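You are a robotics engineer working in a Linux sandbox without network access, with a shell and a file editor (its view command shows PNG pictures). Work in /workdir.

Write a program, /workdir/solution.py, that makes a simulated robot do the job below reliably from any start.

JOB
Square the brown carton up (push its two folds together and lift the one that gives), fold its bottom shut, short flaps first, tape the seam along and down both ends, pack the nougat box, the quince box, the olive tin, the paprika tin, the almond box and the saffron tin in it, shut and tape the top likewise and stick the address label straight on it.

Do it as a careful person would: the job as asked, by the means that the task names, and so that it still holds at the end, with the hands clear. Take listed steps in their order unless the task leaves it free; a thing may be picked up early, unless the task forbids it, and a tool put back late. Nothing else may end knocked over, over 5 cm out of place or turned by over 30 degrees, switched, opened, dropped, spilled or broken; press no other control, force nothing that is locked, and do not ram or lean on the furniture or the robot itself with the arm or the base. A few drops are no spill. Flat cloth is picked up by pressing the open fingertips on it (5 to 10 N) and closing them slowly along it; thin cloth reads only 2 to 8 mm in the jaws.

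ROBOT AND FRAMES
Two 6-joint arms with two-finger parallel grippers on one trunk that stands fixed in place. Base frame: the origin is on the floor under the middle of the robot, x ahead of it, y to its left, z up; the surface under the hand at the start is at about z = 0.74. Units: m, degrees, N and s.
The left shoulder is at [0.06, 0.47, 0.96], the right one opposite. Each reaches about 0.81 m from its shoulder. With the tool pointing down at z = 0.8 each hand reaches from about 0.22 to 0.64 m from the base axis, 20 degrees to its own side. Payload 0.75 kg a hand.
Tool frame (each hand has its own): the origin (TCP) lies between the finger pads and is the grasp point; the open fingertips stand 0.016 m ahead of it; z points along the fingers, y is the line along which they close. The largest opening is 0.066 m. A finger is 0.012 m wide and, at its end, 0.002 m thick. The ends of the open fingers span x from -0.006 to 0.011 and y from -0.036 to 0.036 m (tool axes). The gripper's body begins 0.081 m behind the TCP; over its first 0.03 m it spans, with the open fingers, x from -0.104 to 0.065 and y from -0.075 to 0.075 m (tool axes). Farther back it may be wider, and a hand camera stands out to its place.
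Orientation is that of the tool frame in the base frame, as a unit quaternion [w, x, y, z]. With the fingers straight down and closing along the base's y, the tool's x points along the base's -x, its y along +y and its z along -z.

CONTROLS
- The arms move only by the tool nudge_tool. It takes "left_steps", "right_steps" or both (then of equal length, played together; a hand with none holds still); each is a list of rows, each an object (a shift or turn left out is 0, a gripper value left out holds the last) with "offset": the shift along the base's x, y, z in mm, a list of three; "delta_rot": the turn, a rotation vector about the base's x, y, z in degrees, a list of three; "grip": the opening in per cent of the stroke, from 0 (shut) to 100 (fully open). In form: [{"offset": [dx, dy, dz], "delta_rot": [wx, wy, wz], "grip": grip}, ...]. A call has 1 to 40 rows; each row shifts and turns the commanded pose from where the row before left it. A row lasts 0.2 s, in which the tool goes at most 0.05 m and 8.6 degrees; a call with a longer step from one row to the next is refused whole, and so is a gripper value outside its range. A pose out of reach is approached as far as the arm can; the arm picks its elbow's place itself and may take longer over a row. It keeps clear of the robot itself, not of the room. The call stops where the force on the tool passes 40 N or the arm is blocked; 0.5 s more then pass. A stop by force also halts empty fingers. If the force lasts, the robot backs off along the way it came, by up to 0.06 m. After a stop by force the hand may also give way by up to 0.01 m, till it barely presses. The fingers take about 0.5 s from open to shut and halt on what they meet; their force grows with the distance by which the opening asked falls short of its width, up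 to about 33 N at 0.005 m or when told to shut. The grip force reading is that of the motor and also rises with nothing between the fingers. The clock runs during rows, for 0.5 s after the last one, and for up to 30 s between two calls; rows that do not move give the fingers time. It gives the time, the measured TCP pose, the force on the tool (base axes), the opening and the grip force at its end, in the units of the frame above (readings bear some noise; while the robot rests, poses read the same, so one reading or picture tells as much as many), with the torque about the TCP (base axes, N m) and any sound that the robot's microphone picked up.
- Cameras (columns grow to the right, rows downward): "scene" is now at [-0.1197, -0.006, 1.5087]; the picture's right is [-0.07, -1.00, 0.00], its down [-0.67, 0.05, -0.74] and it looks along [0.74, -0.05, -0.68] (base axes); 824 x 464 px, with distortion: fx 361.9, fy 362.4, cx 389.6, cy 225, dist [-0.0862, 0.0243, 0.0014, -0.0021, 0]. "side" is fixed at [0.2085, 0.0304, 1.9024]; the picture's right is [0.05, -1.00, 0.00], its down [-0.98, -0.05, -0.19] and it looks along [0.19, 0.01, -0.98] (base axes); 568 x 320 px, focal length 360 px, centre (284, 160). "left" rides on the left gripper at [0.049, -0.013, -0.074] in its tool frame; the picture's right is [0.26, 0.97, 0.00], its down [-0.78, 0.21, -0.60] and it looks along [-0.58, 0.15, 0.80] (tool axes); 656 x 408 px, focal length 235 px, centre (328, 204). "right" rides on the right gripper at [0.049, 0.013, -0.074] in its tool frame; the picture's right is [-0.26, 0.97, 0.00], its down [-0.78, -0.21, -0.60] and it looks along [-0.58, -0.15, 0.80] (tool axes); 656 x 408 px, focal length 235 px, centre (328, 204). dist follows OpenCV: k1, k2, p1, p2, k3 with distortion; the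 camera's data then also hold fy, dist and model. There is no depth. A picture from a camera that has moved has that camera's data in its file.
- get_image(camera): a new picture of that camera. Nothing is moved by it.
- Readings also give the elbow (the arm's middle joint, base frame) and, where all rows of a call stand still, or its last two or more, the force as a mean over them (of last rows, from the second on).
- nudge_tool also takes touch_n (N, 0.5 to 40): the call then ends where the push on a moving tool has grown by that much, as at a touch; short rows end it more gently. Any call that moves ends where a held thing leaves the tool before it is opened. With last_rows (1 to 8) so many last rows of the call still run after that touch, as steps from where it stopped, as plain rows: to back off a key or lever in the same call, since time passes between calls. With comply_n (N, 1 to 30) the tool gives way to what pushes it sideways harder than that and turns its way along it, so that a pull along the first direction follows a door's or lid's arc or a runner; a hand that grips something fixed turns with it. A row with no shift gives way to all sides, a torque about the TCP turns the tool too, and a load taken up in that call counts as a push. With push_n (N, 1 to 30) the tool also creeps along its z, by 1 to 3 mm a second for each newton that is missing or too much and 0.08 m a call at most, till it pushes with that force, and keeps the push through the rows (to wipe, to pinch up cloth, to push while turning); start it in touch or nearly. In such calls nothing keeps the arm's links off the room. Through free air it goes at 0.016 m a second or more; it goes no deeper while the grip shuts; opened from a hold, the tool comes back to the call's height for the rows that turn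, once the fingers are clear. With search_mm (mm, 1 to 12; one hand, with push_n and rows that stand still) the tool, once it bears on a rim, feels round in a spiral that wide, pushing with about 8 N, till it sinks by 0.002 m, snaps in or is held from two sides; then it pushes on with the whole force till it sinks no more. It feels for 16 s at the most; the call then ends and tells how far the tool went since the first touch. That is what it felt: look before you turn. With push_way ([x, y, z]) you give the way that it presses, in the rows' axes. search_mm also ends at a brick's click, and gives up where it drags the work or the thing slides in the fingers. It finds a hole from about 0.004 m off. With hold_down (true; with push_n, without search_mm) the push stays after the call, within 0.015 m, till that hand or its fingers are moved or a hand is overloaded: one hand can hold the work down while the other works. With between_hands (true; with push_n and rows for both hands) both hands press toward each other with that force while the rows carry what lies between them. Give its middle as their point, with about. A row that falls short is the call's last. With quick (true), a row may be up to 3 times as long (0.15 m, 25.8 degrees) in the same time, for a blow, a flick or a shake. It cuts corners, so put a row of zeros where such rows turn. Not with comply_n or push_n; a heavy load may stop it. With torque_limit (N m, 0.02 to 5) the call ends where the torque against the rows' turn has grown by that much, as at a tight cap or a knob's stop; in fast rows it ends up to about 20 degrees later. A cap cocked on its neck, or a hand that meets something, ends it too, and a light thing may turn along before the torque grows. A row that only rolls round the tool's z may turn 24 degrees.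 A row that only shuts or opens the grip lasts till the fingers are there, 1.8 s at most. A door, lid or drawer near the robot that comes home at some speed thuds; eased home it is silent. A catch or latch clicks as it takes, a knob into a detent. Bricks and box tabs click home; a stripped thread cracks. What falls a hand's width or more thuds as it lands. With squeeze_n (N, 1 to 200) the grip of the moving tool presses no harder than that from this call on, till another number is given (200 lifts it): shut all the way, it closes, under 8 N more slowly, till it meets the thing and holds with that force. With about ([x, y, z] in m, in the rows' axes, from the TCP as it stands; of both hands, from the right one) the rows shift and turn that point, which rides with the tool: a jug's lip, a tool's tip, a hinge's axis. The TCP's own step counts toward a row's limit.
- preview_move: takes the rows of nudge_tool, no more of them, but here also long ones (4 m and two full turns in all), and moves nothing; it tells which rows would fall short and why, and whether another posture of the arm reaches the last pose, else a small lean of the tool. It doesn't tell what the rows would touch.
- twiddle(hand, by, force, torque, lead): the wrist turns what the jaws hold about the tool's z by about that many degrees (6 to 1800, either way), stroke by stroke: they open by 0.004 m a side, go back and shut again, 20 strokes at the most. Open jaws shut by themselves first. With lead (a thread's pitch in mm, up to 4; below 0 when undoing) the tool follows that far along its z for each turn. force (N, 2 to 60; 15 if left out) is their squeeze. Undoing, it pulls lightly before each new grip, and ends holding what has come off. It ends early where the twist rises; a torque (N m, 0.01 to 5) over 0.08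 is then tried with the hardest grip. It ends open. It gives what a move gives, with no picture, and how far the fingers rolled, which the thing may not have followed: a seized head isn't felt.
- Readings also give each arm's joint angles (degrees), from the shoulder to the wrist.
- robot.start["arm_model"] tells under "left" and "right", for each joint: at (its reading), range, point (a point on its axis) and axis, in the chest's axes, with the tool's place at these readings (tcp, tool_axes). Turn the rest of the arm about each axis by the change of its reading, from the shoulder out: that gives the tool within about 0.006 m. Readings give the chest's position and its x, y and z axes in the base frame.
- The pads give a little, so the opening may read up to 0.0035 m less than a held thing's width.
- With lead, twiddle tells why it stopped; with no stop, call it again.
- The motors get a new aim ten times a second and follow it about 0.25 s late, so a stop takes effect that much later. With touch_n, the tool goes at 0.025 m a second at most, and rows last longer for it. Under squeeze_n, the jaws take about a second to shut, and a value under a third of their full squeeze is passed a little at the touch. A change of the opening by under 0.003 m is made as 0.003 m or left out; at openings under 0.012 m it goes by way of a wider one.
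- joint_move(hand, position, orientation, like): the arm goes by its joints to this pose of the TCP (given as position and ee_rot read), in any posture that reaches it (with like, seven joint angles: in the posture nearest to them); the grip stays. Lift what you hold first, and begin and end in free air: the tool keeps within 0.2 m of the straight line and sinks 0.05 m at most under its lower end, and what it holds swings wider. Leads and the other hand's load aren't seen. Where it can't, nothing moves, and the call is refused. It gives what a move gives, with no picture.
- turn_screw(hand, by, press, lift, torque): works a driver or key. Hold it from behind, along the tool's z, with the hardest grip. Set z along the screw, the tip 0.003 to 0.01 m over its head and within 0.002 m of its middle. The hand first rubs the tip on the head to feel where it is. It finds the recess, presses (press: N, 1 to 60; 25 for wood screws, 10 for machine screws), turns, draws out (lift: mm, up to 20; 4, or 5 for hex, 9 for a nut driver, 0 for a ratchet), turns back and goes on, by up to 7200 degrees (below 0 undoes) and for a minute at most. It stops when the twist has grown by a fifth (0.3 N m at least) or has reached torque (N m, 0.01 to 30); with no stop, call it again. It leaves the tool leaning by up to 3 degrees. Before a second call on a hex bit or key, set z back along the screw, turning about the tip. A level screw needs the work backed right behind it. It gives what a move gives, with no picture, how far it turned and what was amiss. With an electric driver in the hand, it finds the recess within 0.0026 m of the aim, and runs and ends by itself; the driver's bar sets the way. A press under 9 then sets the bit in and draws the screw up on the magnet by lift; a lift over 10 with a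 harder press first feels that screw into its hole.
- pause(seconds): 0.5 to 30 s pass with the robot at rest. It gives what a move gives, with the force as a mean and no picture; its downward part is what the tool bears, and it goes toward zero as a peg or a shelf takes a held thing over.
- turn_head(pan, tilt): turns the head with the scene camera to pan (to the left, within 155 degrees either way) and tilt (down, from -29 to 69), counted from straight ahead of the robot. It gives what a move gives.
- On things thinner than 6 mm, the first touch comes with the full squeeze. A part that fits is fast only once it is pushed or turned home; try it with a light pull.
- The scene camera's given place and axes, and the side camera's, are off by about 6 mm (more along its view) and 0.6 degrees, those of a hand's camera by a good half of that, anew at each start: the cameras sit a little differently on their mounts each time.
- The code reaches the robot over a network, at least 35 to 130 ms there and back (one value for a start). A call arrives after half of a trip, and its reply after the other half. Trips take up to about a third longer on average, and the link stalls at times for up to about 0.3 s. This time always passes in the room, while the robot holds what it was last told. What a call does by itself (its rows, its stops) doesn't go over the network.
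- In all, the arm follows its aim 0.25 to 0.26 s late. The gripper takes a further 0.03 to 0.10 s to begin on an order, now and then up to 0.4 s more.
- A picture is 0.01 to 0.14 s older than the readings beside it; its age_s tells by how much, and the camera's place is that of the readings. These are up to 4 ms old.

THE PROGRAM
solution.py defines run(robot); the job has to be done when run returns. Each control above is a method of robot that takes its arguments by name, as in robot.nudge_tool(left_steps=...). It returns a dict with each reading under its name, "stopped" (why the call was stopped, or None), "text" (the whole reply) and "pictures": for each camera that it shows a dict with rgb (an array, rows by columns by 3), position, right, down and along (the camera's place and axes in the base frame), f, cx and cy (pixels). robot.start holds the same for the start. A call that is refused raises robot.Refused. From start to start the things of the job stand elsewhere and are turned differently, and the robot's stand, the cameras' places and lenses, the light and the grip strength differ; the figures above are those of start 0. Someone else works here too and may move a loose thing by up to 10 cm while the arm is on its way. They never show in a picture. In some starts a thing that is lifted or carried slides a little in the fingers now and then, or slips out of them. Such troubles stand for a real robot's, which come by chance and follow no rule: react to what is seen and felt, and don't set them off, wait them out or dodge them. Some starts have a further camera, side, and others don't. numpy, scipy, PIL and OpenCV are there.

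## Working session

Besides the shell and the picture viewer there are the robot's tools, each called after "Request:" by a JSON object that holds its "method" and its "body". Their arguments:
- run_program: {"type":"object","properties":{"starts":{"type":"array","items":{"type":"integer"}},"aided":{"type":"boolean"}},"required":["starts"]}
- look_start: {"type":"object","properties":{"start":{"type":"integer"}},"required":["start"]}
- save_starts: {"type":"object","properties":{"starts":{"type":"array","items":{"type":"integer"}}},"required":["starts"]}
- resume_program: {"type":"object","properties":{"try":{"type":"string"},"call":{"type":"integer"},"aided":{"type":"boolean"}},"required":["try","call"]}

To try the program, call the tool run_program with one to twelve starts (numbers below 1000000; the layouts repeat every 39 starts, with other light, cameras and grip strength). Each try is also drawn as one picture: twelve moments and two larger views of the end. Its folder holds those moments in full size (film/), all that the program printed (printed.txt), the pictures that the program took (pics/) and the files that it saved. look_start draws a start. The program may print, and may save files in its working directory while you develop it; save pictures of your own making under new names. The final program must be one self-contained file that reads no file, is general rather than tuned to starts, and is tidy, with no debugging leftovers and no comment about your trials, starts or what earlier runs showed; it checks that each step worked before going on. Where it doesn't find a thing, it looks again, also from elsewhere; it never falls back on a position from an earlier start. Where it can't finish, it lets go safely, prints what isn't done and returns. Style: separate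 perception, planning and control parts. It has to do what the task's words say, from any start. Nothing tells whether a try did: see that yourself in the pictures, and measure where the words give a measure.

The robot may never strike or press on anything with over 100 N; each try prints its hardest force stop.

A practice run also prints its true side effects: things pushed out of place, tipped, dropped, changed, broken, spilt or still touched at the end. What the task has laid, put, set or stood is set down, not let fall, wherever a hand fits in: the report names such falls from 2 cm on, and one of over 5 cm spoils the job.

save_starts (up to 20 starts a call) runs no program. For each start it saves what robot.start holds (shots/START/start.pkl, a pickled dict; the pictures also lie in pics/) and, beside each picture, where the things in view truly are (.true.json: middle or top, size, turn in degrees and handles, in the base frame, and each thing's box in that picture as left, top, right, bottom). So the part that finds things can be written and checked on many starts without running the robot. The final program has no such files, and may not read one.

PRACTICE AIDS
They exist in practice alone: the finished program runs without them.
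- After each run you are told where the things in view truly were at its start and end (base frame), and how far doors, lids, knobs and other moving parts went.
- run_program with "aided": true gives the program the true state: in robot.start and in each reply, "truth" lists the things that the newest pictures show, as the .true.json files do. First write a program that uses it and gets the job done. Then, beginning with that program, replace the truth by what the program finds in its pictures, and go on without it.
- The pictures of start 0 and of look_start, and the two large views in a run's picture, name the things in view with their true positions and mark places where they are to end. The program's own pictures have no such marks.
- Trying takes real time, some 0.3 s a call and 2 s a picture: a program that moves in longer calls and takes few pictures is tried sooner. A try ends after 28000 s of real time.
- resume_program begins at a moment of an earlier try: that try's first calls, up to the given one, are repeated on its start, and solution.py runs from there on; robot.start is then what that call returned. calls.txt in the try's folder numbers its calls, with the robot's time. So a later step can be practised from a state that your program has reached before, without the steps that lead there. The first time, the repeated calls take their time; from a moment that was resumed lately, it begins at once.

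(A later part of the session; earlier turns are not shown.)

Request:
{"method": "run_program", "body": {"starts": [132,134,135,136,170,125,119,161], "aided": true}}

```text
start 132: the program ran to its end; ended at 447 s after 234 calls; force stops 1, the hardest at 42 N; side effects: none; picture: runs/108_start132/film.png
truly, at the start (base frame, m): brown carton middle [0.382, 0.17, 0.742], turned -70.0 degrees; nougat box middle [0.626, 0.5, 0.762], turned -95.0 degrees; brown carton inside top [0.343, 0.156, 0.813], turned -70.0 degrees; quince box middle [0.552, 0.559, 0.767], turned -95.0 degrees; olive tin middle [0.542, 0.455, 0.765], turned -95.0 degrees; paprika tin middle [0.473, 0.576, 0.77], turned -95.0 degrees; almond box middle [0.462, 0.463, 0.768], turned -95.0 degrees; saffron tin middle [0.404, 0.526, 0.762], turned -95.0 degrees; address label middle [0.452, -0.326, 0.815], turned -112.0 degrees; brown carton back bottom flap middle [0.351, 0.01, 0.751], turned to 0.0 degrees (shut 90.0, open 0.0); brown carton front bottom flap middle [0.304, 0.142, 0.742], turned to 0.0 degrees (shut 90.0, open 0.0); brown carton back wall middle [0.43, 0.038, 0.751], turned to 178.0 degrees (shut 90.0, open 0.0); brown carton left bottom flap middle [0.295, 0.176, 0.748], turned to 0.0 degrees (shut 90.0, open 0.0); brown carton left wall middle [0.371, 0.203, 0.748], turned to 2.0 degrees (shut 90.0, open 0.0); green tape gun middle [0.423, -0.158, 0.769], turned 2.0 degrees; brown carton back top flap middle [0.509, 0.067, 0.751], turned to 0.0 degrees (shut 90.0, open 0.0)
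truly, at the end (base frame, m): nougat box middle [0.626, 0.5, 0.762], turned -95.0 degrees; brown carton inside top [0.357, 0.183, 0.813], turned -79.0 degrees; quince box middle [0.552, 0.559, 0.767], turned -95.0 degrees; olive tin middle [0.542, 0.455, 0.765], turned -95.0 degrees; paprika tin middle [0.473, 0.576, 0.77], turned -95.0 degrees; almond box middle [0.462, 0.463, 0.768], turned -95.0 degrees; saffron tin middle [0.404, 0.526, 0.762], turned -95.0 degrees; address label middle [0.452, -0.326, 0.815], turned -112.0 degrees; label feeder middle [0.487, -0.34, 0.777], turned -112.0 degrees; goods board middle [0.527, 0.509, 0.745], turned -95.0 degrees; brown carton left wall middle [0.392, 0.225, 0.748], turned to 2.0 degrees (shut 90.0, open 0.0); brown carton left bottom flap middle [0.313, 0.21, 0.748], turned to 0.2 degrees (shut 90.0, open 0.0); brown carton left top flap middle [0.47, 0.241, 0.748], turned to 0.2 degrees (shut 90.0, open 0.0); green tape gun middle [0.421, -0.19, 0.769], turned 25.0 degrees; brown carton front bottom flap middle [0.317, 0.174, 0.742], turned to 0.1 degrees (shut 90.0, open 0.0); brown carton front top flap middle [0.481, 0.208, 0.742], turned to 0.2 degrees (shut 90.0, open 0.0)
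truly, parts that move: brown carton back bottom flap turns from 90 (shut) to 0 (open) degrees: 0 at the start, 0 to 0.4 on the way, 0.4 at the end; brown carton front bottom flap turns from 90 (shut) to 0 (open) degrees: 0 at the start, 0 to 0.2 on the way, 0.1 at the end; brown carton back wall turns from 90 (shut) to 0 (open) degrees: 178 at the start, 178 to 178 on the way, 178 at the end; brown carton left bottom flap turns from 90 (shut) to 0 (open) degrees: 0 at the start, 0 to 0.2 on the way, 0.2 at the end; brown carton left wall turns from 90 (shut) to 0 (open) degrees: 2 at the start, 2 to 2 on the way, 2 at the end; brown carton back top flap turns from 90 (shut) to 0 (open) degrees: 0 at the start, 0 to 0.4 on the way, 0.4 at the end; brown carton left top flap turns from 90 (shut) to 0 (open) degrees: 0 at the start, 0 to 0.2 on the way, 0.2 at the end; brown carton front top flap turns from 90 (shut) to 0 (open) degrees: 0 at the start, 0 to 0.3 on the way, 0.2 at the end

start 134: the program ran to its end; ended at 401 s after 209 calls; force stops 0; side effects: none; picture: runs/108_start134/film.png
truly, at the start (base frame, m): brown carton middle [0.406, 0.068, 0.742], turned -90.0 degrees; nougat box middle [0.415, 0.449, 0.762], turned 79.0 degrees; brown carton inside top [0.363, 0.068, 0.813], turned -90.0 degrees; quince box middle [0.484, 0.383, 0.767], turned 79.0 degrees; olive tin middle [0.503, 0.485, 0.765], turned 79.0 degrees; paprika tin middle [0.56, 0.358, 0.77], turned 79.0 degrees; almond box middle [0.582, 0.469, 0.768], turned 79.0 degrees; saffron tin middle [0.634, 0.401, 0.762], turned 79.0 degrees; address label middle [0.437, -0.415, 0.815], turned -90.0 degrees; brown carton back bottom flap middle [0.322, -0.072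, 0.751], turned to 0.0 degrees (shut 90.0, open 0.0); brown carton back wall middle [0.405, -0.072, 0.751], turned to 178.0 degrees (shut 90.0, open 0.0); brown carton front bottom flap middle [0.322, 0.068, 0.742], turned to 0.0 degrees (shut 90.0, open 0.0); brown carton left bottom flap middle [0.326, 0.103, 0.748], turned to 0.0 degrees (shut 90.0, open 0.0); goods board middle [0.513, 0.43, 0.745], turned 79.0 degrees; brown carton left wall middle [0.406, 0.103, 0.748], turned to 2.0 degrees (shut 90.0, open 0.0); brown carton back top flap middle [0.489, -0.072, 0.751], turned to 0.0 degrees (shut 90.0, open 0.0)
truly, at the end (base frame, m): nougat box middle [0.415, 0.449, 0.762], turned 79.0 degrees; brown carton inside top [0.339, 0.101, 0.813], turned -86.0 degrees; quince box middle [0.484, 0.383, 0.767], turned 79.0 degrees; olive tin middle [0.503, 0.485, 0.765], turned 79.0 degrees; paprika tin middle [0.56, 0.358, 0.77], turned 79.0 degrees; almond box middle [0.582, 0.469, 0.768], turned 79.0 degrees; saffron tin middle [0.634, 0.401, 0.762], turned 79.0 degrees; address label middle [0.437, -0.415, 0.815], turned -90.0 degrees; label feeder middle [0.475, -0.415, 0.777], turned -90.0 degrees; goods board middle [0.513, 0.43, 0.745], turned 79.0 degrees; green tape gun middle [0.424, -0.265, 0.769], turned 0.0 degrees
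truly, parts that move: brown carton back bottom flap turns from 90 (shut) to 0 (open) degrees: 0 at the start, 0 to 0.4 on the way, 0.4 at the end; brown carton back wall turns from 90 (shut) to 0 (open) degrees: 178 at the start, 177.9 to 178 on the way, 178 at the end; brown carton front bottom flap turns from 90 (shut) to 0 (open) degrees: 0 at the start, 0 to 0.1 on the way, 0.1 at the end; brown carton left bottom flap turns from 90 (shut) to 0 (open) degrees: 0 at the start, 0 to 0.2 on the way, 0.2 at the end; brown carton left wall turns from 90 (shut) to 0 (open) degrees: 2 at the start, 2 to 2.1 on the way, 2 at the end; brown carton back top flap turns from 90 (shut) to 0 (open) degrees: 0 at the start, 0 to 0.4 on the way, 0.4 at the end; brown carton front top flap turns from 90 (shut) to 0 (open) degrees: 0 at the start, 0 to 0.1 on the way, 0 at the end; brown carton left top flap turns from 90 (shut) to 0 (open) degrees: 0 at the start, 0 to 0.2 on the way, 0.2 at the end

start 135: the program ran to its end; ended at 389 s after 198 calls; force stops 2, the hardest at 44 N; side effects: none; picture: runs/108_start135/film.png
truly, at the start (base frame, m): brown carton middle [0.469, -0.025, 0.742], turned -111.0 degrees; nougat box middle [0.538, 0.22, 0.762], turned 164.0 degrees; brown carton inside top [0.43, -0.01, 0.813], turned -111.0 degrees; quince box middle [0.61, 0.283, 0.767], turned 164.0 degrees; olive tin middle [0.51, 0.311, 0.765], turned 164.0 degrees; paprika tin middle [0.641, 0.357, 0.77], turned 164.0 degrees; almond box middle [0.531, 0.388, 0.768], turned 164.0 degrees; saffron tin middle [0.604, 0.434, 0.762], turned 164.0 degrees; address label middle [0.479, -0.486, 0.815], turned -103.0 degrees; goods board middle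 [0.565, 0.316, 0.745], turned 164.0 degrees; brown carton back bottom flap middle [0.341, -0.126, 0.751], turned to 0.0 degrees (shut 90.0, open 0.0); brown carton front bottom flap middle [0.391, 0.005, 0.742], turned to 0.0 degrees (shut 90.0, open 0.0); brown carton left bottom flap middle [0.407, 0.036, 0.748], turned to 0.0 degrees (shut 90.0, open 0.0); brown carton back wall middle [0.419, -0.156, 0.751], turned to 178.0 degrees (shut 90.0, open 0.0); brown carton left wall middle [0.482, 0.007, 0.748], turned to 2.0 degrees (shut 90.0, open 0.0); brown carton back top flap middle [0.497, -0.186, 0.751], turned to 0.0 degrees (shut 90.0, open 0.0)
truly, at the end (base frame, m): nougat box middle [0.538, 0.22, 0.762], turned 164.0 degrees; brown carton inside top [0.375, 0.004, 0.813], turned -103.0 degrees; quince box middle [0.61, 0.283, 0.767], turned 164.0 degrees; olive tin middle [0.51, 0.311, 0.765], turned 164.0 degrees; paprika tin middle [0.641, 0.357, 0.77], turned 164.0 degrees; almond box middle [0.531, 0.388, 0.768], turned 164.0 degrees; saffron tin middle [0.604, 0.434, 0.762], turned 164.0 degrees; address label middle [0.479, -0.486, 0.815], turned -103.0 degrees; label feeder middle [0.516, -0.495, 0.777], turned -103.0 degrees; green tape gun middle [0.548, -0.302, 0.769], turned 8.0 degrees; goods board middle [0.565, 0.316, 0.745], turned 164.0 degrees; brown carton right wall middle [0.379, -0.177, 0.744], turned to 2.0 degrees (shut 90.0, open 0.0); brown carton right top flap middle [0.457, -0.194, 0.744], turned to 0.1 degrees (shut 90.0, open 0.0)
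truly, parts that move: brown carton back bottom flap turns from 90 (shut) to 0 (open) degrees: 0 at the start, 0 to 0.3 on the way, 0.3 at the end; brown carton front bottom flap turns from 90 (shut) to 0 (open) degrees: 0 at the start, 0 to 0.2 on the way, 0.1 at the end; brown carton left bottom flap turns from 90 (shut) to 0 (open) degrees: 0 at the start, 0 to 0.1 on the way, 0.1 at the end; brown carton back wall turns from 90 (shut) to 0 (open) degrees: 178 at the start, 177.8 to 178 on the way, 178 at the end; brown carton left wall turns from 90 (shut) to 0 (open) degrees: 2 at the start, 2 to 2.2 on the way, 2 at the end; brown carton back top flap turns from 90 (shut) to 0 (open) degrees: 0 at the start, 0 to 0.3 on the way, 0.3 at the end; brown carton front top flap turns from 90 (shut) to 0 (open) degrees: 0 at the start, 0 to 0.1 on the way, 0.1 at the end; brown carton left top flap turns from 90 (shut) to 0 (open) degrees: 0 at the start, 0 to 0.1 on the way, 0.1 at the end

start 136: the program ran to its end; ended at 411 s after 215 calls; force stops 0; side effects: none; picture: runs/108_start136/film.png
truly, at the start (base frame, m): brown carton middle [0.456, 0.077, 0.742], turned -95.0 degrees; nougat box middle [0.66, 0.345, 0.762], turned -144.0 degrees; brown carton inside top [0.414, 0.08, 0.813], turned -95.0 degrees; quince box middle [0.655, 0.44, 0.767], turned -144.0 degrees; olive tin middle [0.571, 0.379, 0.765], turned -144.0 degrees; paprika tin middle [0.616, 0.511, 0.77], turned -144.0 degrees; almond box middle [0.524, 0.444, 0.768], turned -144.0 degrees; saffron tin middle [0.532, 0.529, 0.762], turned -144.0 degrees; address label middle [0.514, -0.416, 0.815], turned -103.0 degrees; brown carton back bottom flap middle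 [0.361, -0.056, 0.751], turned to 0.0 degrees (shut 90.0, open 0.0); brown carton front bottom flap middle [0.372, 0.084, 0.742], turned to 0.0 degrees (shut 90.0, open 0.0); brown carton back wall middle [0.444, -0.063, 0.751], turned to 178.0 degrees (shut 90.0, open 0.0); brown carton left bottom flap middle [0.379, 0.118, 0.748], turned to 0.0 degrees (shut 90.0, open 0.0); brown carton left wall middle [0.459, 0.112, 0.748], turned to 2.0 degrees (shut 90.0, open 0.0); goods board middle [0.601, 0.426, 0.745], turned -144.0 degrees; brown carton back top flap middle [0.528, -0.07, 0.751], turned to 0.0 degrees (shut 90.0, open 0.0)
truly, at the end (base frame, m): nougat box middle [0.66, 0.345, 0.762], turned -144.0 degrees; brown carton inside top [0.392, 0.085, 0.814], turned -98.0 degrees; quince box middle [0.655, 0.44, 0.767], turned -144.0 degrees; olive tin middle [0.571, 0.379, 0.765], turned -144.0 degrees; paprika tin middle [0.616, 0.511, 0.77], turned -144.0 degrees; almond box middle [0.524, 0.444, 0.768], turned -144.0 degrees; saffron tin middle [0.532, 0.529, 0.762], turned -144.0 degrees; address label middle [0.514, -0.416, 0.815], turned -103.0 degrees; label feeder middle [0.551, -0.425, 0.777], turned -103.0 degrees; green tape gun middle [0.491, -0.252, 0.769], turned 1.0 degrees; goods board middle [0.601, 0.426, 0.745], turned -144.0 degrees
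truly, parts that move: brown carton back bottom flap turns from 90 (shut) to 0 (open) degrees: 0 at the start, 0 to 0.4 on the way, 0.4 at the end; brown carton front bottom flap turns from 90 (shut) to 0 (open) degrees: 0 at the start, 0 to 0.1 on the way, 0 at the end; brown carton back wall turns from 90 (shut) to 0 (open) degrees: 178 at the start, 178 to 178 on the way, 178 at the end; brown carton left bottom flap turns from 90 (shut) to 0 (open) degrees: 0 at the start, 0 to 0.1 on the way, 0.1 at the end; brown carton left wall turns from 90 (shut) to 0 (open) degrees: 2 at the start, 2 to 2 on the way, 2 at the end; brown carton back top flap turns from 90 (shut) to 0 (open) degrees: 0 at the start, 0 to 0.4 on the way, 0.4 at the end; brown carton front top flap turns from 90 (shut) to 0 (open) degrees: 0 at the start, 0 to 0.2 on the way, 0.1 at the end; brown carton left top flap turns from 90 (shut) to 0 (open) degrees: 0 at the start, 0 to 0.2 on the way, 0.2 at the end

start 170: the program ran to its end; ended at 402 s after 191 calls; force stops 0; side effects: none; picture: runs/108_start170/film.png
truly, at the start (base frame, m): brown carton middle [0.46, 0.067, 0.742], turned -98.0 degrees; nougat box middle [0.54, 0.489, 0.762], turned -28.0 degrees; brown carton inside top [0.418, 0.073, 0.813], turned -98.0 degrees; quince box middle [0.456, 0.443, 0.767], turned -28.0 degrees; olive tin middle [0.547, 0.394, 0.765], turned -28.0 degrees; paprika tin middle [0.409, 0.378, 0.77], turned -28.0 degrees; almond box middle [0.509, 0.324, 0.768], turned -28.0 degrees; saffron tin middle [0.429, 0.294, 0.762], turned -28.0 degrees; address label middle [0.517, -0.44, 0.815], turned -121.0 degrees; brown carton back bottom flap middle [0.358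, -0.06, 0.751], turned to 0.0 degrees (shut 90.0, open 0.0); brown carton front bottom flap middle [0.377, 0.078, 0.742], turned to 0.0 degrees (shut 90.0, open 0.0); goods board middle [0.492, 0.401, 0.745], turned -28.0 degrees; brown carton left bottom flap middle [0.385, 0.113, 0.748], turned to 0.0 degrees (shut 90.0, open 0.0); brown carton back wall middle [0.441, -0.071, 0.751], turned to 178.0 degrees (shut 90.0, open 0.0); brown carton left wall middle [0.465, 0.102, 0.748], turned to 2.0 degrees (shut 90.0, open 0.0); brown carton back top flap middle [0.524, -0.083, 0.751], turned to 0.0 degrees (shut 90.0, open 0.0)
truly, at the end (base frame, m): nougat box middle [0.54, 0.489, 0.762], turned -28.0 degrees; brown carton inside top [0.42, 0.068, 0.813], turned -102.0 degrees; quince box middle [0.456, 0.443, 0.767], turned -28.0 degrees; olive tin middle [0.547, 0.394, 0.765], turned -28.0 degrees; paprika tin middle [0.409, 0.378, 0.77], turned -28.0 degrees; almond box middle [0.509, 0.324, 0.768], turned -28.0 degrees; saffron tin middle [0.429, 0.294, 0.762], turned -28.0 degrees; address label middle [0.517, -0.44, 0.815], turned -121.0 degrees; label feeder middle [0.55, -0.459, 0.777], turned -121.0 degrees; goods board middle [0.492, 0.401, 0.745], turned -28.0 degrees; green tape gun middle [0.543, -0.257, 0.769], turned 17.0 degrees
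truly, parts that move: brown carton back bottom flap turns from 90 (shut) to 0 (open) degrees: 0 at the start, 0 to 0.3 on the way, 0.3 at the end; brown carton front bottom flap turns from 90 (shut) to 0 (open) degrees: 0 at the start, -4.6 to 1.2 on the way, 1.1 at the end; brown carton left bottom flap turns from 90 (shut) to 0 (open) degrees: 0 at the start, 0 to 11.8 on the way, 0.2 at the end; brown carton back wall turns from 90 (shut) to 0 (open) degrees: 178 at the start, 121.5 to 178 on the way, 155.2 at the end; brown carton left wall turns from 90 (shut) to 0 (open) degrees: 2 at the start, 2 to 58.5 on the way, 24.8 at the end; brown carton back top flap turns from 90 (shut) to 0 (open) degrees: 0 at the start, 0 to 6.2 on the way, 0.7 at the end; brown carton left top flap turns from 90 (shut) to 0 (open) degrees: 0 at the start, 0 to 0.2 on the way, 0.2 at the end; brown carton front top flap turns from 90 (shut) to 0 (open) degrees: 0 at the start, 0 to 0.3 on the way, 0.1 at the end

start 125: the program ran to its end; ended at 404 s after 221 calls; force stops 0; side effects: none; picture: runs/108_start125/film.png
truly, at the start (base frame, m): brown carton middle [0.377, 0.039, 0.742], turned -9.0 degrees; nougat box middle [0.295, 0.324, 0.762], turned 95.0 degrees; brown carton inside top [0.371, -0.003, 0.813], turned -9.0 degrees; quince box middle [0.379, 0.28, 0.767], turned 95.0 degrees; olive tin middle [0.369, 0.383, 0.765], turned 95.0 degrees; paprika tin middle [0.46, 0.277, 0.77], turned 95.0 degrees; almond box middle [0.449, 0.391, 0.768], turned 95.0 degrees; saffron tin middle [0.518, 0.34, 0.762], turned 95.0 degrees; address label middle [0.476, -0.562, 0.815], turned -81.0 degrees; brown carton left bottom flap middle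 [0.33, -0.035, 0.748], turned to 0.0 degrees (shut 90.0, open 0.0); brown carton front bottom flap middle [0.364, -0.044, 0.742], turned to 0.0 degrees (shut 90.0, open 0.0); brown carton left wall middle [0.343, 0.044, 0.748], turned to 2.0 degrees (shut 90.0, open 0.0); goods board middle [0.394, 0.333, 0.745], turned 95.0 degrees; brown carton back bottom flap middle [0.503, -0.066, 0.751], turned to 0.0 degrees (shut 90.0, open 0.0); brown carton back wall middle [0.516, 0.017, 0.751], turned to 178.0 degrees (shut 90.0, open 0.0); brown carton left top flap middle [0.355, 0.123, 0.748], turned to 0.0 degrees (shut 90.0, open 0.0)
truly, at the end (base frame, m): nougat box middle [0.295, 0.324, 0.762], turned 95.0 degrees; brown carton inside top [0.371, 0.076, 0.813], turned -83.0 degrees; quince box middle [0.379, 0.28, 0.767], turned 95.0 degrees; olive tin middle [0.369, 0.383, 0.765], turned 95.0 degrees; paprika tin middle [0.46, 0.277, 0.77], turned 95.0 degrees; almond box middle [0.449, 0.391, 0.768], turned 95.0 degrees; saffron tin middle [0.518, 0.34, 0.762], turned 95.0 degrees; address label middle [0.476, -0.562, 0.815], turned -81.0 degrees; label feeder middle [0.513, -0.556, 0.777], turned -81.0 degrees; goods board middle [0.394, 0.333, 0.745], turned 95.0 degrees; green tape gun middle [0.526, -0.387, 0.769], turned 3.0 degrees
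truly, parts that move: brown carton left bottom flap turns from 90 (shut) to 0 (open) degrees: 0 at the start, 0 to 0.1 on the way, 0.1 at the end; brown carton front bottom flap turns from 90 (shut) to 0 (open) degrees: 0 at the start, 0 to 0.2 on the way, 0.1 at the end; brown carton left wall turns from 90 (shut) to 0 (open) degrees: 2 at the start, 2 to 2 on the way, 2 at the end; brown carton back bottom flap turns from 90 (shut) to 0 (open) degrees: 0 at the start, 0 to 0.6 on the way, 0.5 at the end; brown carton back wall turns from 90 (shut) to 0 (open) degrees: 178 at the start, 178 to 178 on the way, 178 at the end; brown carton left top flap turns from 90 (shut) to 0 (open) degrees: 0 at the start, 0 to 0.4 on the way, 0.2 at the end; brown carton front top flap turns from 90 (shut) to 0 (open) degrees: 0 at the start, 0 to 0.3 on the way, 0.2 at the end; brown carton back top flap turns from 90 (shut) to 0 (open) degrees: 0 at the start, 0 to 0.4 on the way, 0.4 at the end

start 119: the program ran to its end; ended at 455 s after 237 calls; force stops 0; side effects: none; picture: runs/108_start119/film.png
truly, at the start (base frame, m): brown carton middle [0.413, 0.015, 0.742], turned -89.0 degrees; nougat box middle [0.337, 0.191, 0.762], turned 178.0 degrees; brown carton inside top [0.371, 0.014, 0.814], turned -89.0 degrees; quince box middle [0.393, 0.269, 0.767], turned 178.0 degrees; olive tin middle [0.289, 0.273, 0.765], turned 178.0 degrees; paprika tin middle [0.406, 0.348, 0.77], turned 178.0 degrees; almond box middle [0.292, 0.353, 0.768], turned 178.0 degrees; saffron tin middle [0.352, 0.415, 0.762], turned 178.0 degrees; address label middle [0.346, -0.504, 0.815], turned -83.0 degrees; brown carton back bottom flap middle [0.332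, -0.127, 0.751], turned to 0.0 degrees (shut 90.0, open 0.0); brown carton back wall middle [0.416, -0.125, 0.751], turned to 178.0 degrees (shut 90.0, open 0.0); brown carton front bottom flap middle [0.329, 0.013, 0.742], turned to -0.0 degrees (shut 90.0, open 0.0); brown carton left bottom flap middle [0.333, 0.048, 0.748], turned to 0.0 degrees (shut 90.0, open 0.0); goods board middle [0.341, 0.291, 0.745], turned 178.0 degrees; brown carton left wall middle [0.412, 0.05, 0.748], turned to 2.0 degrees (shut 90.0, open 0.0); brown carton back top flap middle [0.5, -0.123, 0.751], turned to 0.0 degrees (shut 90.0, open 0.0)
truly, at the end (base frame, m): nougat box middle [0.334, 0.208, 0.762], turned -180.0 degrees; brown carton inside top [0.423, 0.029, 0.813], turned -80.0 degrees; quince box middle [0.386, 0.288, 0.767], turned -180.0 degrees; olive tin middle [0.282, 0.288, 0.765], turned -179.0 degrees; paprika tin middle [0.395, 0.368, 0.77], turned -180.0 degrees; almond box middle [0.281, 0.368, 0.768], turned -179.0 degrees; saffron tin middle [0.338, 0.432, 0.762], turned -180.0 degrees; address label middle [0.346, -0.504, 0.815], turned -83.0 degrees; label feeder middle [0.383, -0.499, 0.777], turned -83.0 degrees; green tape gun middle [0.373, -0.325, 0.769], turned -13.0 degrees; goods board middle [0.333, 0.309, 0.745], turned -179.0 degrees
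truly, parts that move: brown carton back bottom flap turns from 90 (shut) to 0 (open) degrees: 0 at the start, 0 to 0.5 on the way, 0.5 at the end; brown carton back wall turns from 90 (shut) to 0 (open) degrees: 178 at the start, 178 to 178 on the way, 178 at the end; brown carton front bottom flap turns from 90 (shut) to 0 (open) degrees: -0 at the start, -0 to 0.1 on the way, 0.1 at the end; brown carton left bottom flap turns from 90 (shut) to 0 (open) degrees: 0 at the start, 0 to 0.2 on the way, 0.2 at the end; brown carton left wall turns from 90 (shut) to 0 (open) degrees: 2 at the start, 2 to 2 on the way, 2 at the end; brown carton back top flap turns from 90 (shut) to 0 (open) degrees: 0 at the start, -0.9 to 0 on the way, -0.6 at the end; brown carton front top flap turns from 90 (shut) to 0 (open) degrees: -0 at the start, -0 to 0.8 on the way, 0.5 at the end; brown carton left top flap turns from 90 (shut) to 0 (open) degrees: 0 at the start, -0.4 to 0.1 on the way, -0.3 at the end

start 161: the program ran to its end; ended at 532 s after 273 calls; force stops 3, the hardest at 45 N; side effects: none; picture: runs/108_start161/film.png
truly, at the start (base frame, m): brown carton middle [0.439, 0.016, 0.742], turned -106.0 degrees; nougat box middle [0.361, 0.262, 0.762], turned 131.0 degrees; brown carton inside top [0.399, 0.028, 0.813], turned -106.0 degrees; quince box middle [0.455, 0.275, 0.767], turned 131.0 degrees; olive tin middle [0.387, 0.354, 0.765], turned 131.0 degrees; paprika tin middle [0.522, 0.321, 0.77], turned 131.0 degrees; almond box middle [0.447, 0.406, 0.768], turned 131.0 degrees; saffron tin middle [0.533, 0.406, 0.762], turned 131.0 degrees; address label middle [0.38, -0.476, 0.815], turned -87.0 degrees; goods board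 middle [0.436, 0.328, 0.745], turned 131.0 degrees; brown carton back bottom flap middle [0.32, -0.095, 0.751], turned to 0.0 degrees (shut 90.0, open 0.0); brown carton front bottom flap middle [0.359, 0.039, 0.742], turned to 0.0 degrees (shut 90.0, open 0.0); brown carton left bottom flap middle [0.372, 0.072, 0.748], turned to 0.0 degrees (shut 90.0, open 0.0); brown carton back wall middle [0.401, -0.118, 0.751], turned to 178.0 degrees (shut 90.0, open 0.0); brown carton left wall middle [0.449, 0.05, 0.748], turned to 2.0 degrees (shut 90.0, open 0.0); brown carton back top flap middle [0.481, -0.141, 0.751], turned to 0.0 degrees (shut 90.0, open 0.0)
truly, at the end (base frame, m): nougat box middle [0.345, 0.285, 0.762], turned 126.0 degrees; brown carton inside top [0.439, 0.06, 0.813], turned -114.0 degrees; quince box middle [0.443, 0.303, 0.767], turned 125.0 degrees; olive tin middle [0.38, 0.373, 0.765], turned 125.0 degrees; paprika tin middle [0.511, 0.327, 0.77], turned 125.0 degrees; almond box middle [0.445, 0.42, 0.768], turned 125.0 degrees; saffron tin middle [0.53, 0.411, 0.762], turned 125.0 degrees; address label middle [0.38, -0.476, 0.815], turned -87.0 degrees; label feeder middle [0.418, -0.475, 0.777], turned -87.0 degrees; green tape gun middle [0.411, -0.315, 0.769], turned -10.0 degrees; goods board middle [0.426, 0.343, 0.745], turned 125.0 degrees
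truly, parts that move: brown carton back bottom flap turns from 90 (shut) to 0 (open) degrees: 0 at the start, -0.4 to 0.2 on the way, -0 at the end; brown carton front bottom flap turns from 90 (shut) to 0 (open) degrees: 0 at the start, -0.6 to 1.1 on the way, 1 at the end; brown carton left bottom flap turns from 90 (shut) to 0 (open) degrees: 0 at the start, -0.2 to 1 on the way, -0 at the end; brown carton back wall turns from 90 (shut) to 0 (open) degrees: 178 at the start, 120.6 to 178 on the way, 156.4 at the end; brown carton left wall turns from 90 (shut) to 0 (open) degrees: 2 at the start, 2 to 59.4 on the way, 23.6 at the end; brown carton back top flap turns from 90 (shut) to 0 (open) degrees: 0 at the start, -6.3 to 0.1 on the way, 0 at the end; brown carton left top flap turns from 90 (shut) to 0 (open) degrees: 0 at the start, -9.6 to 0.1 on the way, -2.6 at the end; brown carton front top flap turns from 90 (shut) to 0 (open) degrees: 0 at the start, 0 to 3.6 on the way, 3.1 at the end
```

```bash
cd /workdir && for s in 132 134 135 170 125 161; do echo "## $s"; grep "POP\|!" runs/108_start$s/log.txt | head -4| cut -c1-260; done; grep -h "POP True" runs/108*/log.txt | cut -c1-260
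```

```text
## 132
  POP False ly [405, 127] y-77 c2.0  -> ly [410, 132] y-77 c2.0  ODD -170/6 174/7; -172/5 171/20; -172/5 170/33; -172/5 169/44; -171/5 168/58; -171/5 165/71; -171/5 163/84; -168/7 162/100; -187/5 185/7;
  POP False ly [408, 127] y-77 c1.7  -> ly [412, 136] y-76 c2.0  ODD -181/5 163/7; -180/5 163/19; -179/5 163/33; -177/5 164/42; -177/5 162/55; -176/5 160/70; -176/5 159/80; -172/7 159/100; -188/5 185/7;
  POP False ly [402, 128] y-79 c1.7  -> ly [407, 134] y-78 c2.0  ODD -172/5 171/7; -172/5 171/19; -172/5 170/33; -172/5 169/45; -172/5 167/57; -172/5 165/70; -172/5 162/83; -169/7 161/102; -187/5 188/7;
  POP False ly [405, 127] y-79 c1.5  -> ly [407, 131] y-79 c2.0  ODD -169/6 174/7; -170/5 174/19; -170/5 172/31; -170/5 171/44; -170/5 169/58; -169/5 167/71; -170/5 165/82; -168/7 162/101; -187/6 185/7;
## 134
  POP False ly [386, 38] y-88 c1.8  -> ly [388, 42] y-88 c2.0  ODD -166/6 176/6; -168/5 174/20; -169/5 172/32; -169/5 171/45; -168/5 169/57; -168/5 167/71; -167/5 165/82; -167/7 161/102; -186/7 185/6;
  POP False ly [385, 36] y-89 c1.6  -> ly [389, 41] y-89 c2.0  ODD -166/5 176/6; -167/5 174/17; -167/6 173/31; -167/5 171/44; -168/5 170/56; -168/5 167/70; -167/6 165/82; -168/7 159/101; -185/7 183/5;
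  POP False ly [387, 36] y-89 c1.7  -> ly [391, 41] y-89 c2.0  ODD -171/5 171/6; -171/5 170/18; -171/5 169/31; -171/5 168/44; -170/5 167/56; -170/6 165/68; -169/6 164/80; -169/7 158/100; -185/6 186/6;
  POP False ly [388, 34] y-89 c1.6  -> ly [395, 41] y-87 c2.0  ODD -177/5 165/6; -175/6 166/19; -175/6 166/31; -174/5 166/43; -173/5 164/56; -173/5 163/67; -172/5 161/80; -172/7 158/99; -188/6 185/6;
## 135
  POP False ly [424, -50] y-96 c1.3  -> ly [422, -45] y-99 c2.1  ODD -162/4 180/6; -164/4 176/19; -165/4 175/31; -166/4 173/44; -166/4 171/57; -166/5 169/69; -166/5 166/81; -169/6 159/99; -189/5 187/6;
  POP False ly [419, -50] y-99 c1.6  -> ly [424, -42] y-100 c2.0  ODD -163/4 181/5; -166/4 175/19; -166/4 174/31; -166/4 173/44; -166/4 171/55; -167/4 169/69; -167/4 167/80; -172/6 155/102; -189/7 187/6;
  POP False ly [419, -51] y-101 c1.6  -> ly [425, -45] y-101 c2.0  ODD -171/4 171/6; -172/4 170/20; -171/4 169/33; -170/4 169/45; -169/5 168/58; -169/4 167/70; -169/4 164/82; -171/6 157/100; -190/5 188/6;
  POP False ly [421, -53] y-101 c1.3  -> ly [422, -46] y-102 c2.2  ODD -162/4 180/6; -164/4 178/18; -165/4 175/32; -165/4 174/43; -166/4 172/57; -166/4 170/69; -165/4 167/81; -171/6 157/102; -186/7 185/7;
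## 170
  POP False ly [425, 0] y-100 c1.7  -> ly [430, 7] y-100 c2.0  ODD -166/5 175/7; -166/5 174/19; -167/5 173/31; -167/4 172/44; -167/5 170/57; -167/5 168/69; -167/5 166/81; -171/7 157/101; -187/6 184/7;
  POP False ly [425, 0] y-100 c1.8  -> ly [433, 9] y-99 c2.0  ODD -173/5 169/7; -172/5 169/21; -171/5 169/33; -171/5 168/45; -170/5 167/57; -169/5 166/69; -170/4 163/81; -173/6 156/100; -187/6 185/7;
  POP False ly [427, 0] y-100 c1.7  -> ly [434, 8] y-101 c2.0  ODD -166/4 175/7; -167/5 174/19; -167/5 173/32; -167/4 171/45; -167/5 169/58; -167/5 168/70; -167/4 165/83; -171/7 156/102; -186/8 185/7;
  POP True ly [428, -1] y-101 c1.7  -> ly [424, 5] y-103 c44.9  -164/5 177/7; -165/5 176/19; -166/5 174/32; -166/5 173/45; -166/5 171/57; -166/4 169/70; -155/5 156/89; -155/7 147/103;
## 125
  POP False ly [424, 9] y-77 c2.3  -> ly [428, 12] y-77 c2.0  ODD -170/5 175/6; -170/5 173/19; -170/5 172/33; -171/5 170/46; -171/5 169/58; -170/5 167/69; -170/5 164/83; -166/6 163/105; -185/6 187/7;
  POP False ly [423, 9] y-78 c2.1  -> ly [430, 13] y-79 c2.0  ODD -169/6 174/6; -171/6 172/19; -171/5 170/33; -172/5 169/45; -171/5 168/57; -171/5 166/69; -171/5 163/82; -166/7 163/103; -185/7 184/7;
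  POP False ly [427, 9] y-79 c2.1  -> ly [431, 13] y-79 c2.0  ODD -167/5 178/6; -170/5 173/20; -171/5 171/32; -170/5 171/43; -170/5 169/56; -170/5 167/68; -170/5 165/82; -167/7 163/105; -187/6 185/6;
  POP False ly [426, 9] y-80 c1.9  -> ly [430, 12] y-80 c2.0  ODD -169/5 175/6; -169/5 174/21; -170/5 172/36; -170/5 172/45; -170/5 170/57; -169/5 168/70; -170/4 165/82; -166/6 162/104; -187/6 184/6;
## 161
  POP False ly [404, -35] y-109 c1.6  -> ly [406, -29] y-108 c2.0  ODD -163/6 180/7; -164/6 178/18; -164/6 177/31; -164/6 176/42; -164/6 174/56; -164/6 172/67; -164/6 170/79; -171/7 158/100; -181/6 186/7;
  POP False ly [403, -35] y-109 c1.6  -> ly [408, -28] y-107 c2.0  ODD -176/6 169/8; -172/6 170/21; -172/6 169/34; -172/6 168/46; -169/5 169/56; -169/6 167/69; -169/5 165/81; -174/8 156/98; -184/5 184/7;
  !103 t209 send stopped in row 9 (right hand): the force on the tool passed its limit at 40  [0.6, -0.7, 4.0] [-4.0, -1.8, 7.5]
  POP False ly [405, -37] y-108 c1.6  -> ly [395, -66] y-106 c2.0  -184/6 188/8; -165/6 166/23; -145/8 145/100; -183/6 176/16;
  POP True ly [403, -32] y-108 c1.5  -> ly [398, -27] y-109 c43.1  -160/5 183/7; -162/6 180/15; -162/6 179/28; -163/6 176/41; -164/5 175/55; -164/6 173/66; -164/6 170/79; -158/8 149/99;
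  POP True ly [398, -32] y-109 c3.6  -> ly [399, -26] y-108 c42.7  -160/6 184/7; -168/6 173/19; -169/6 169/32; -169/5 166/48; -167/6 163/61; -163/7 161/73; -159/7 147/102;
  POP True ly [408, -30] y-114 c1.7  -> ly [406, -25] y-114 c48.8  -159/5 185/7; -162/6 179/17; -163/6 177/30; -163/6 173/44; -163/5 166/62; -161/6 161/77; -153/8 146/105;
  POP True ly [428, -1] y-101 c1.7  -> ly [424, 5] y-103 c44.9  -164/5 177/7; -165/5 176/19; -166/5 174/32; -166/5 173/45; -166/5 171/57; -166/4 169/70; -155/5 156/89; -155/7 147/103;
  POP True ly [436, -3] y-102 c24.3  -> ly [434, -5] y-101 c42.6  ODD -162/5 169/7; -159/5 164/23; -151/5 161/39; -144/10 143/103;
```

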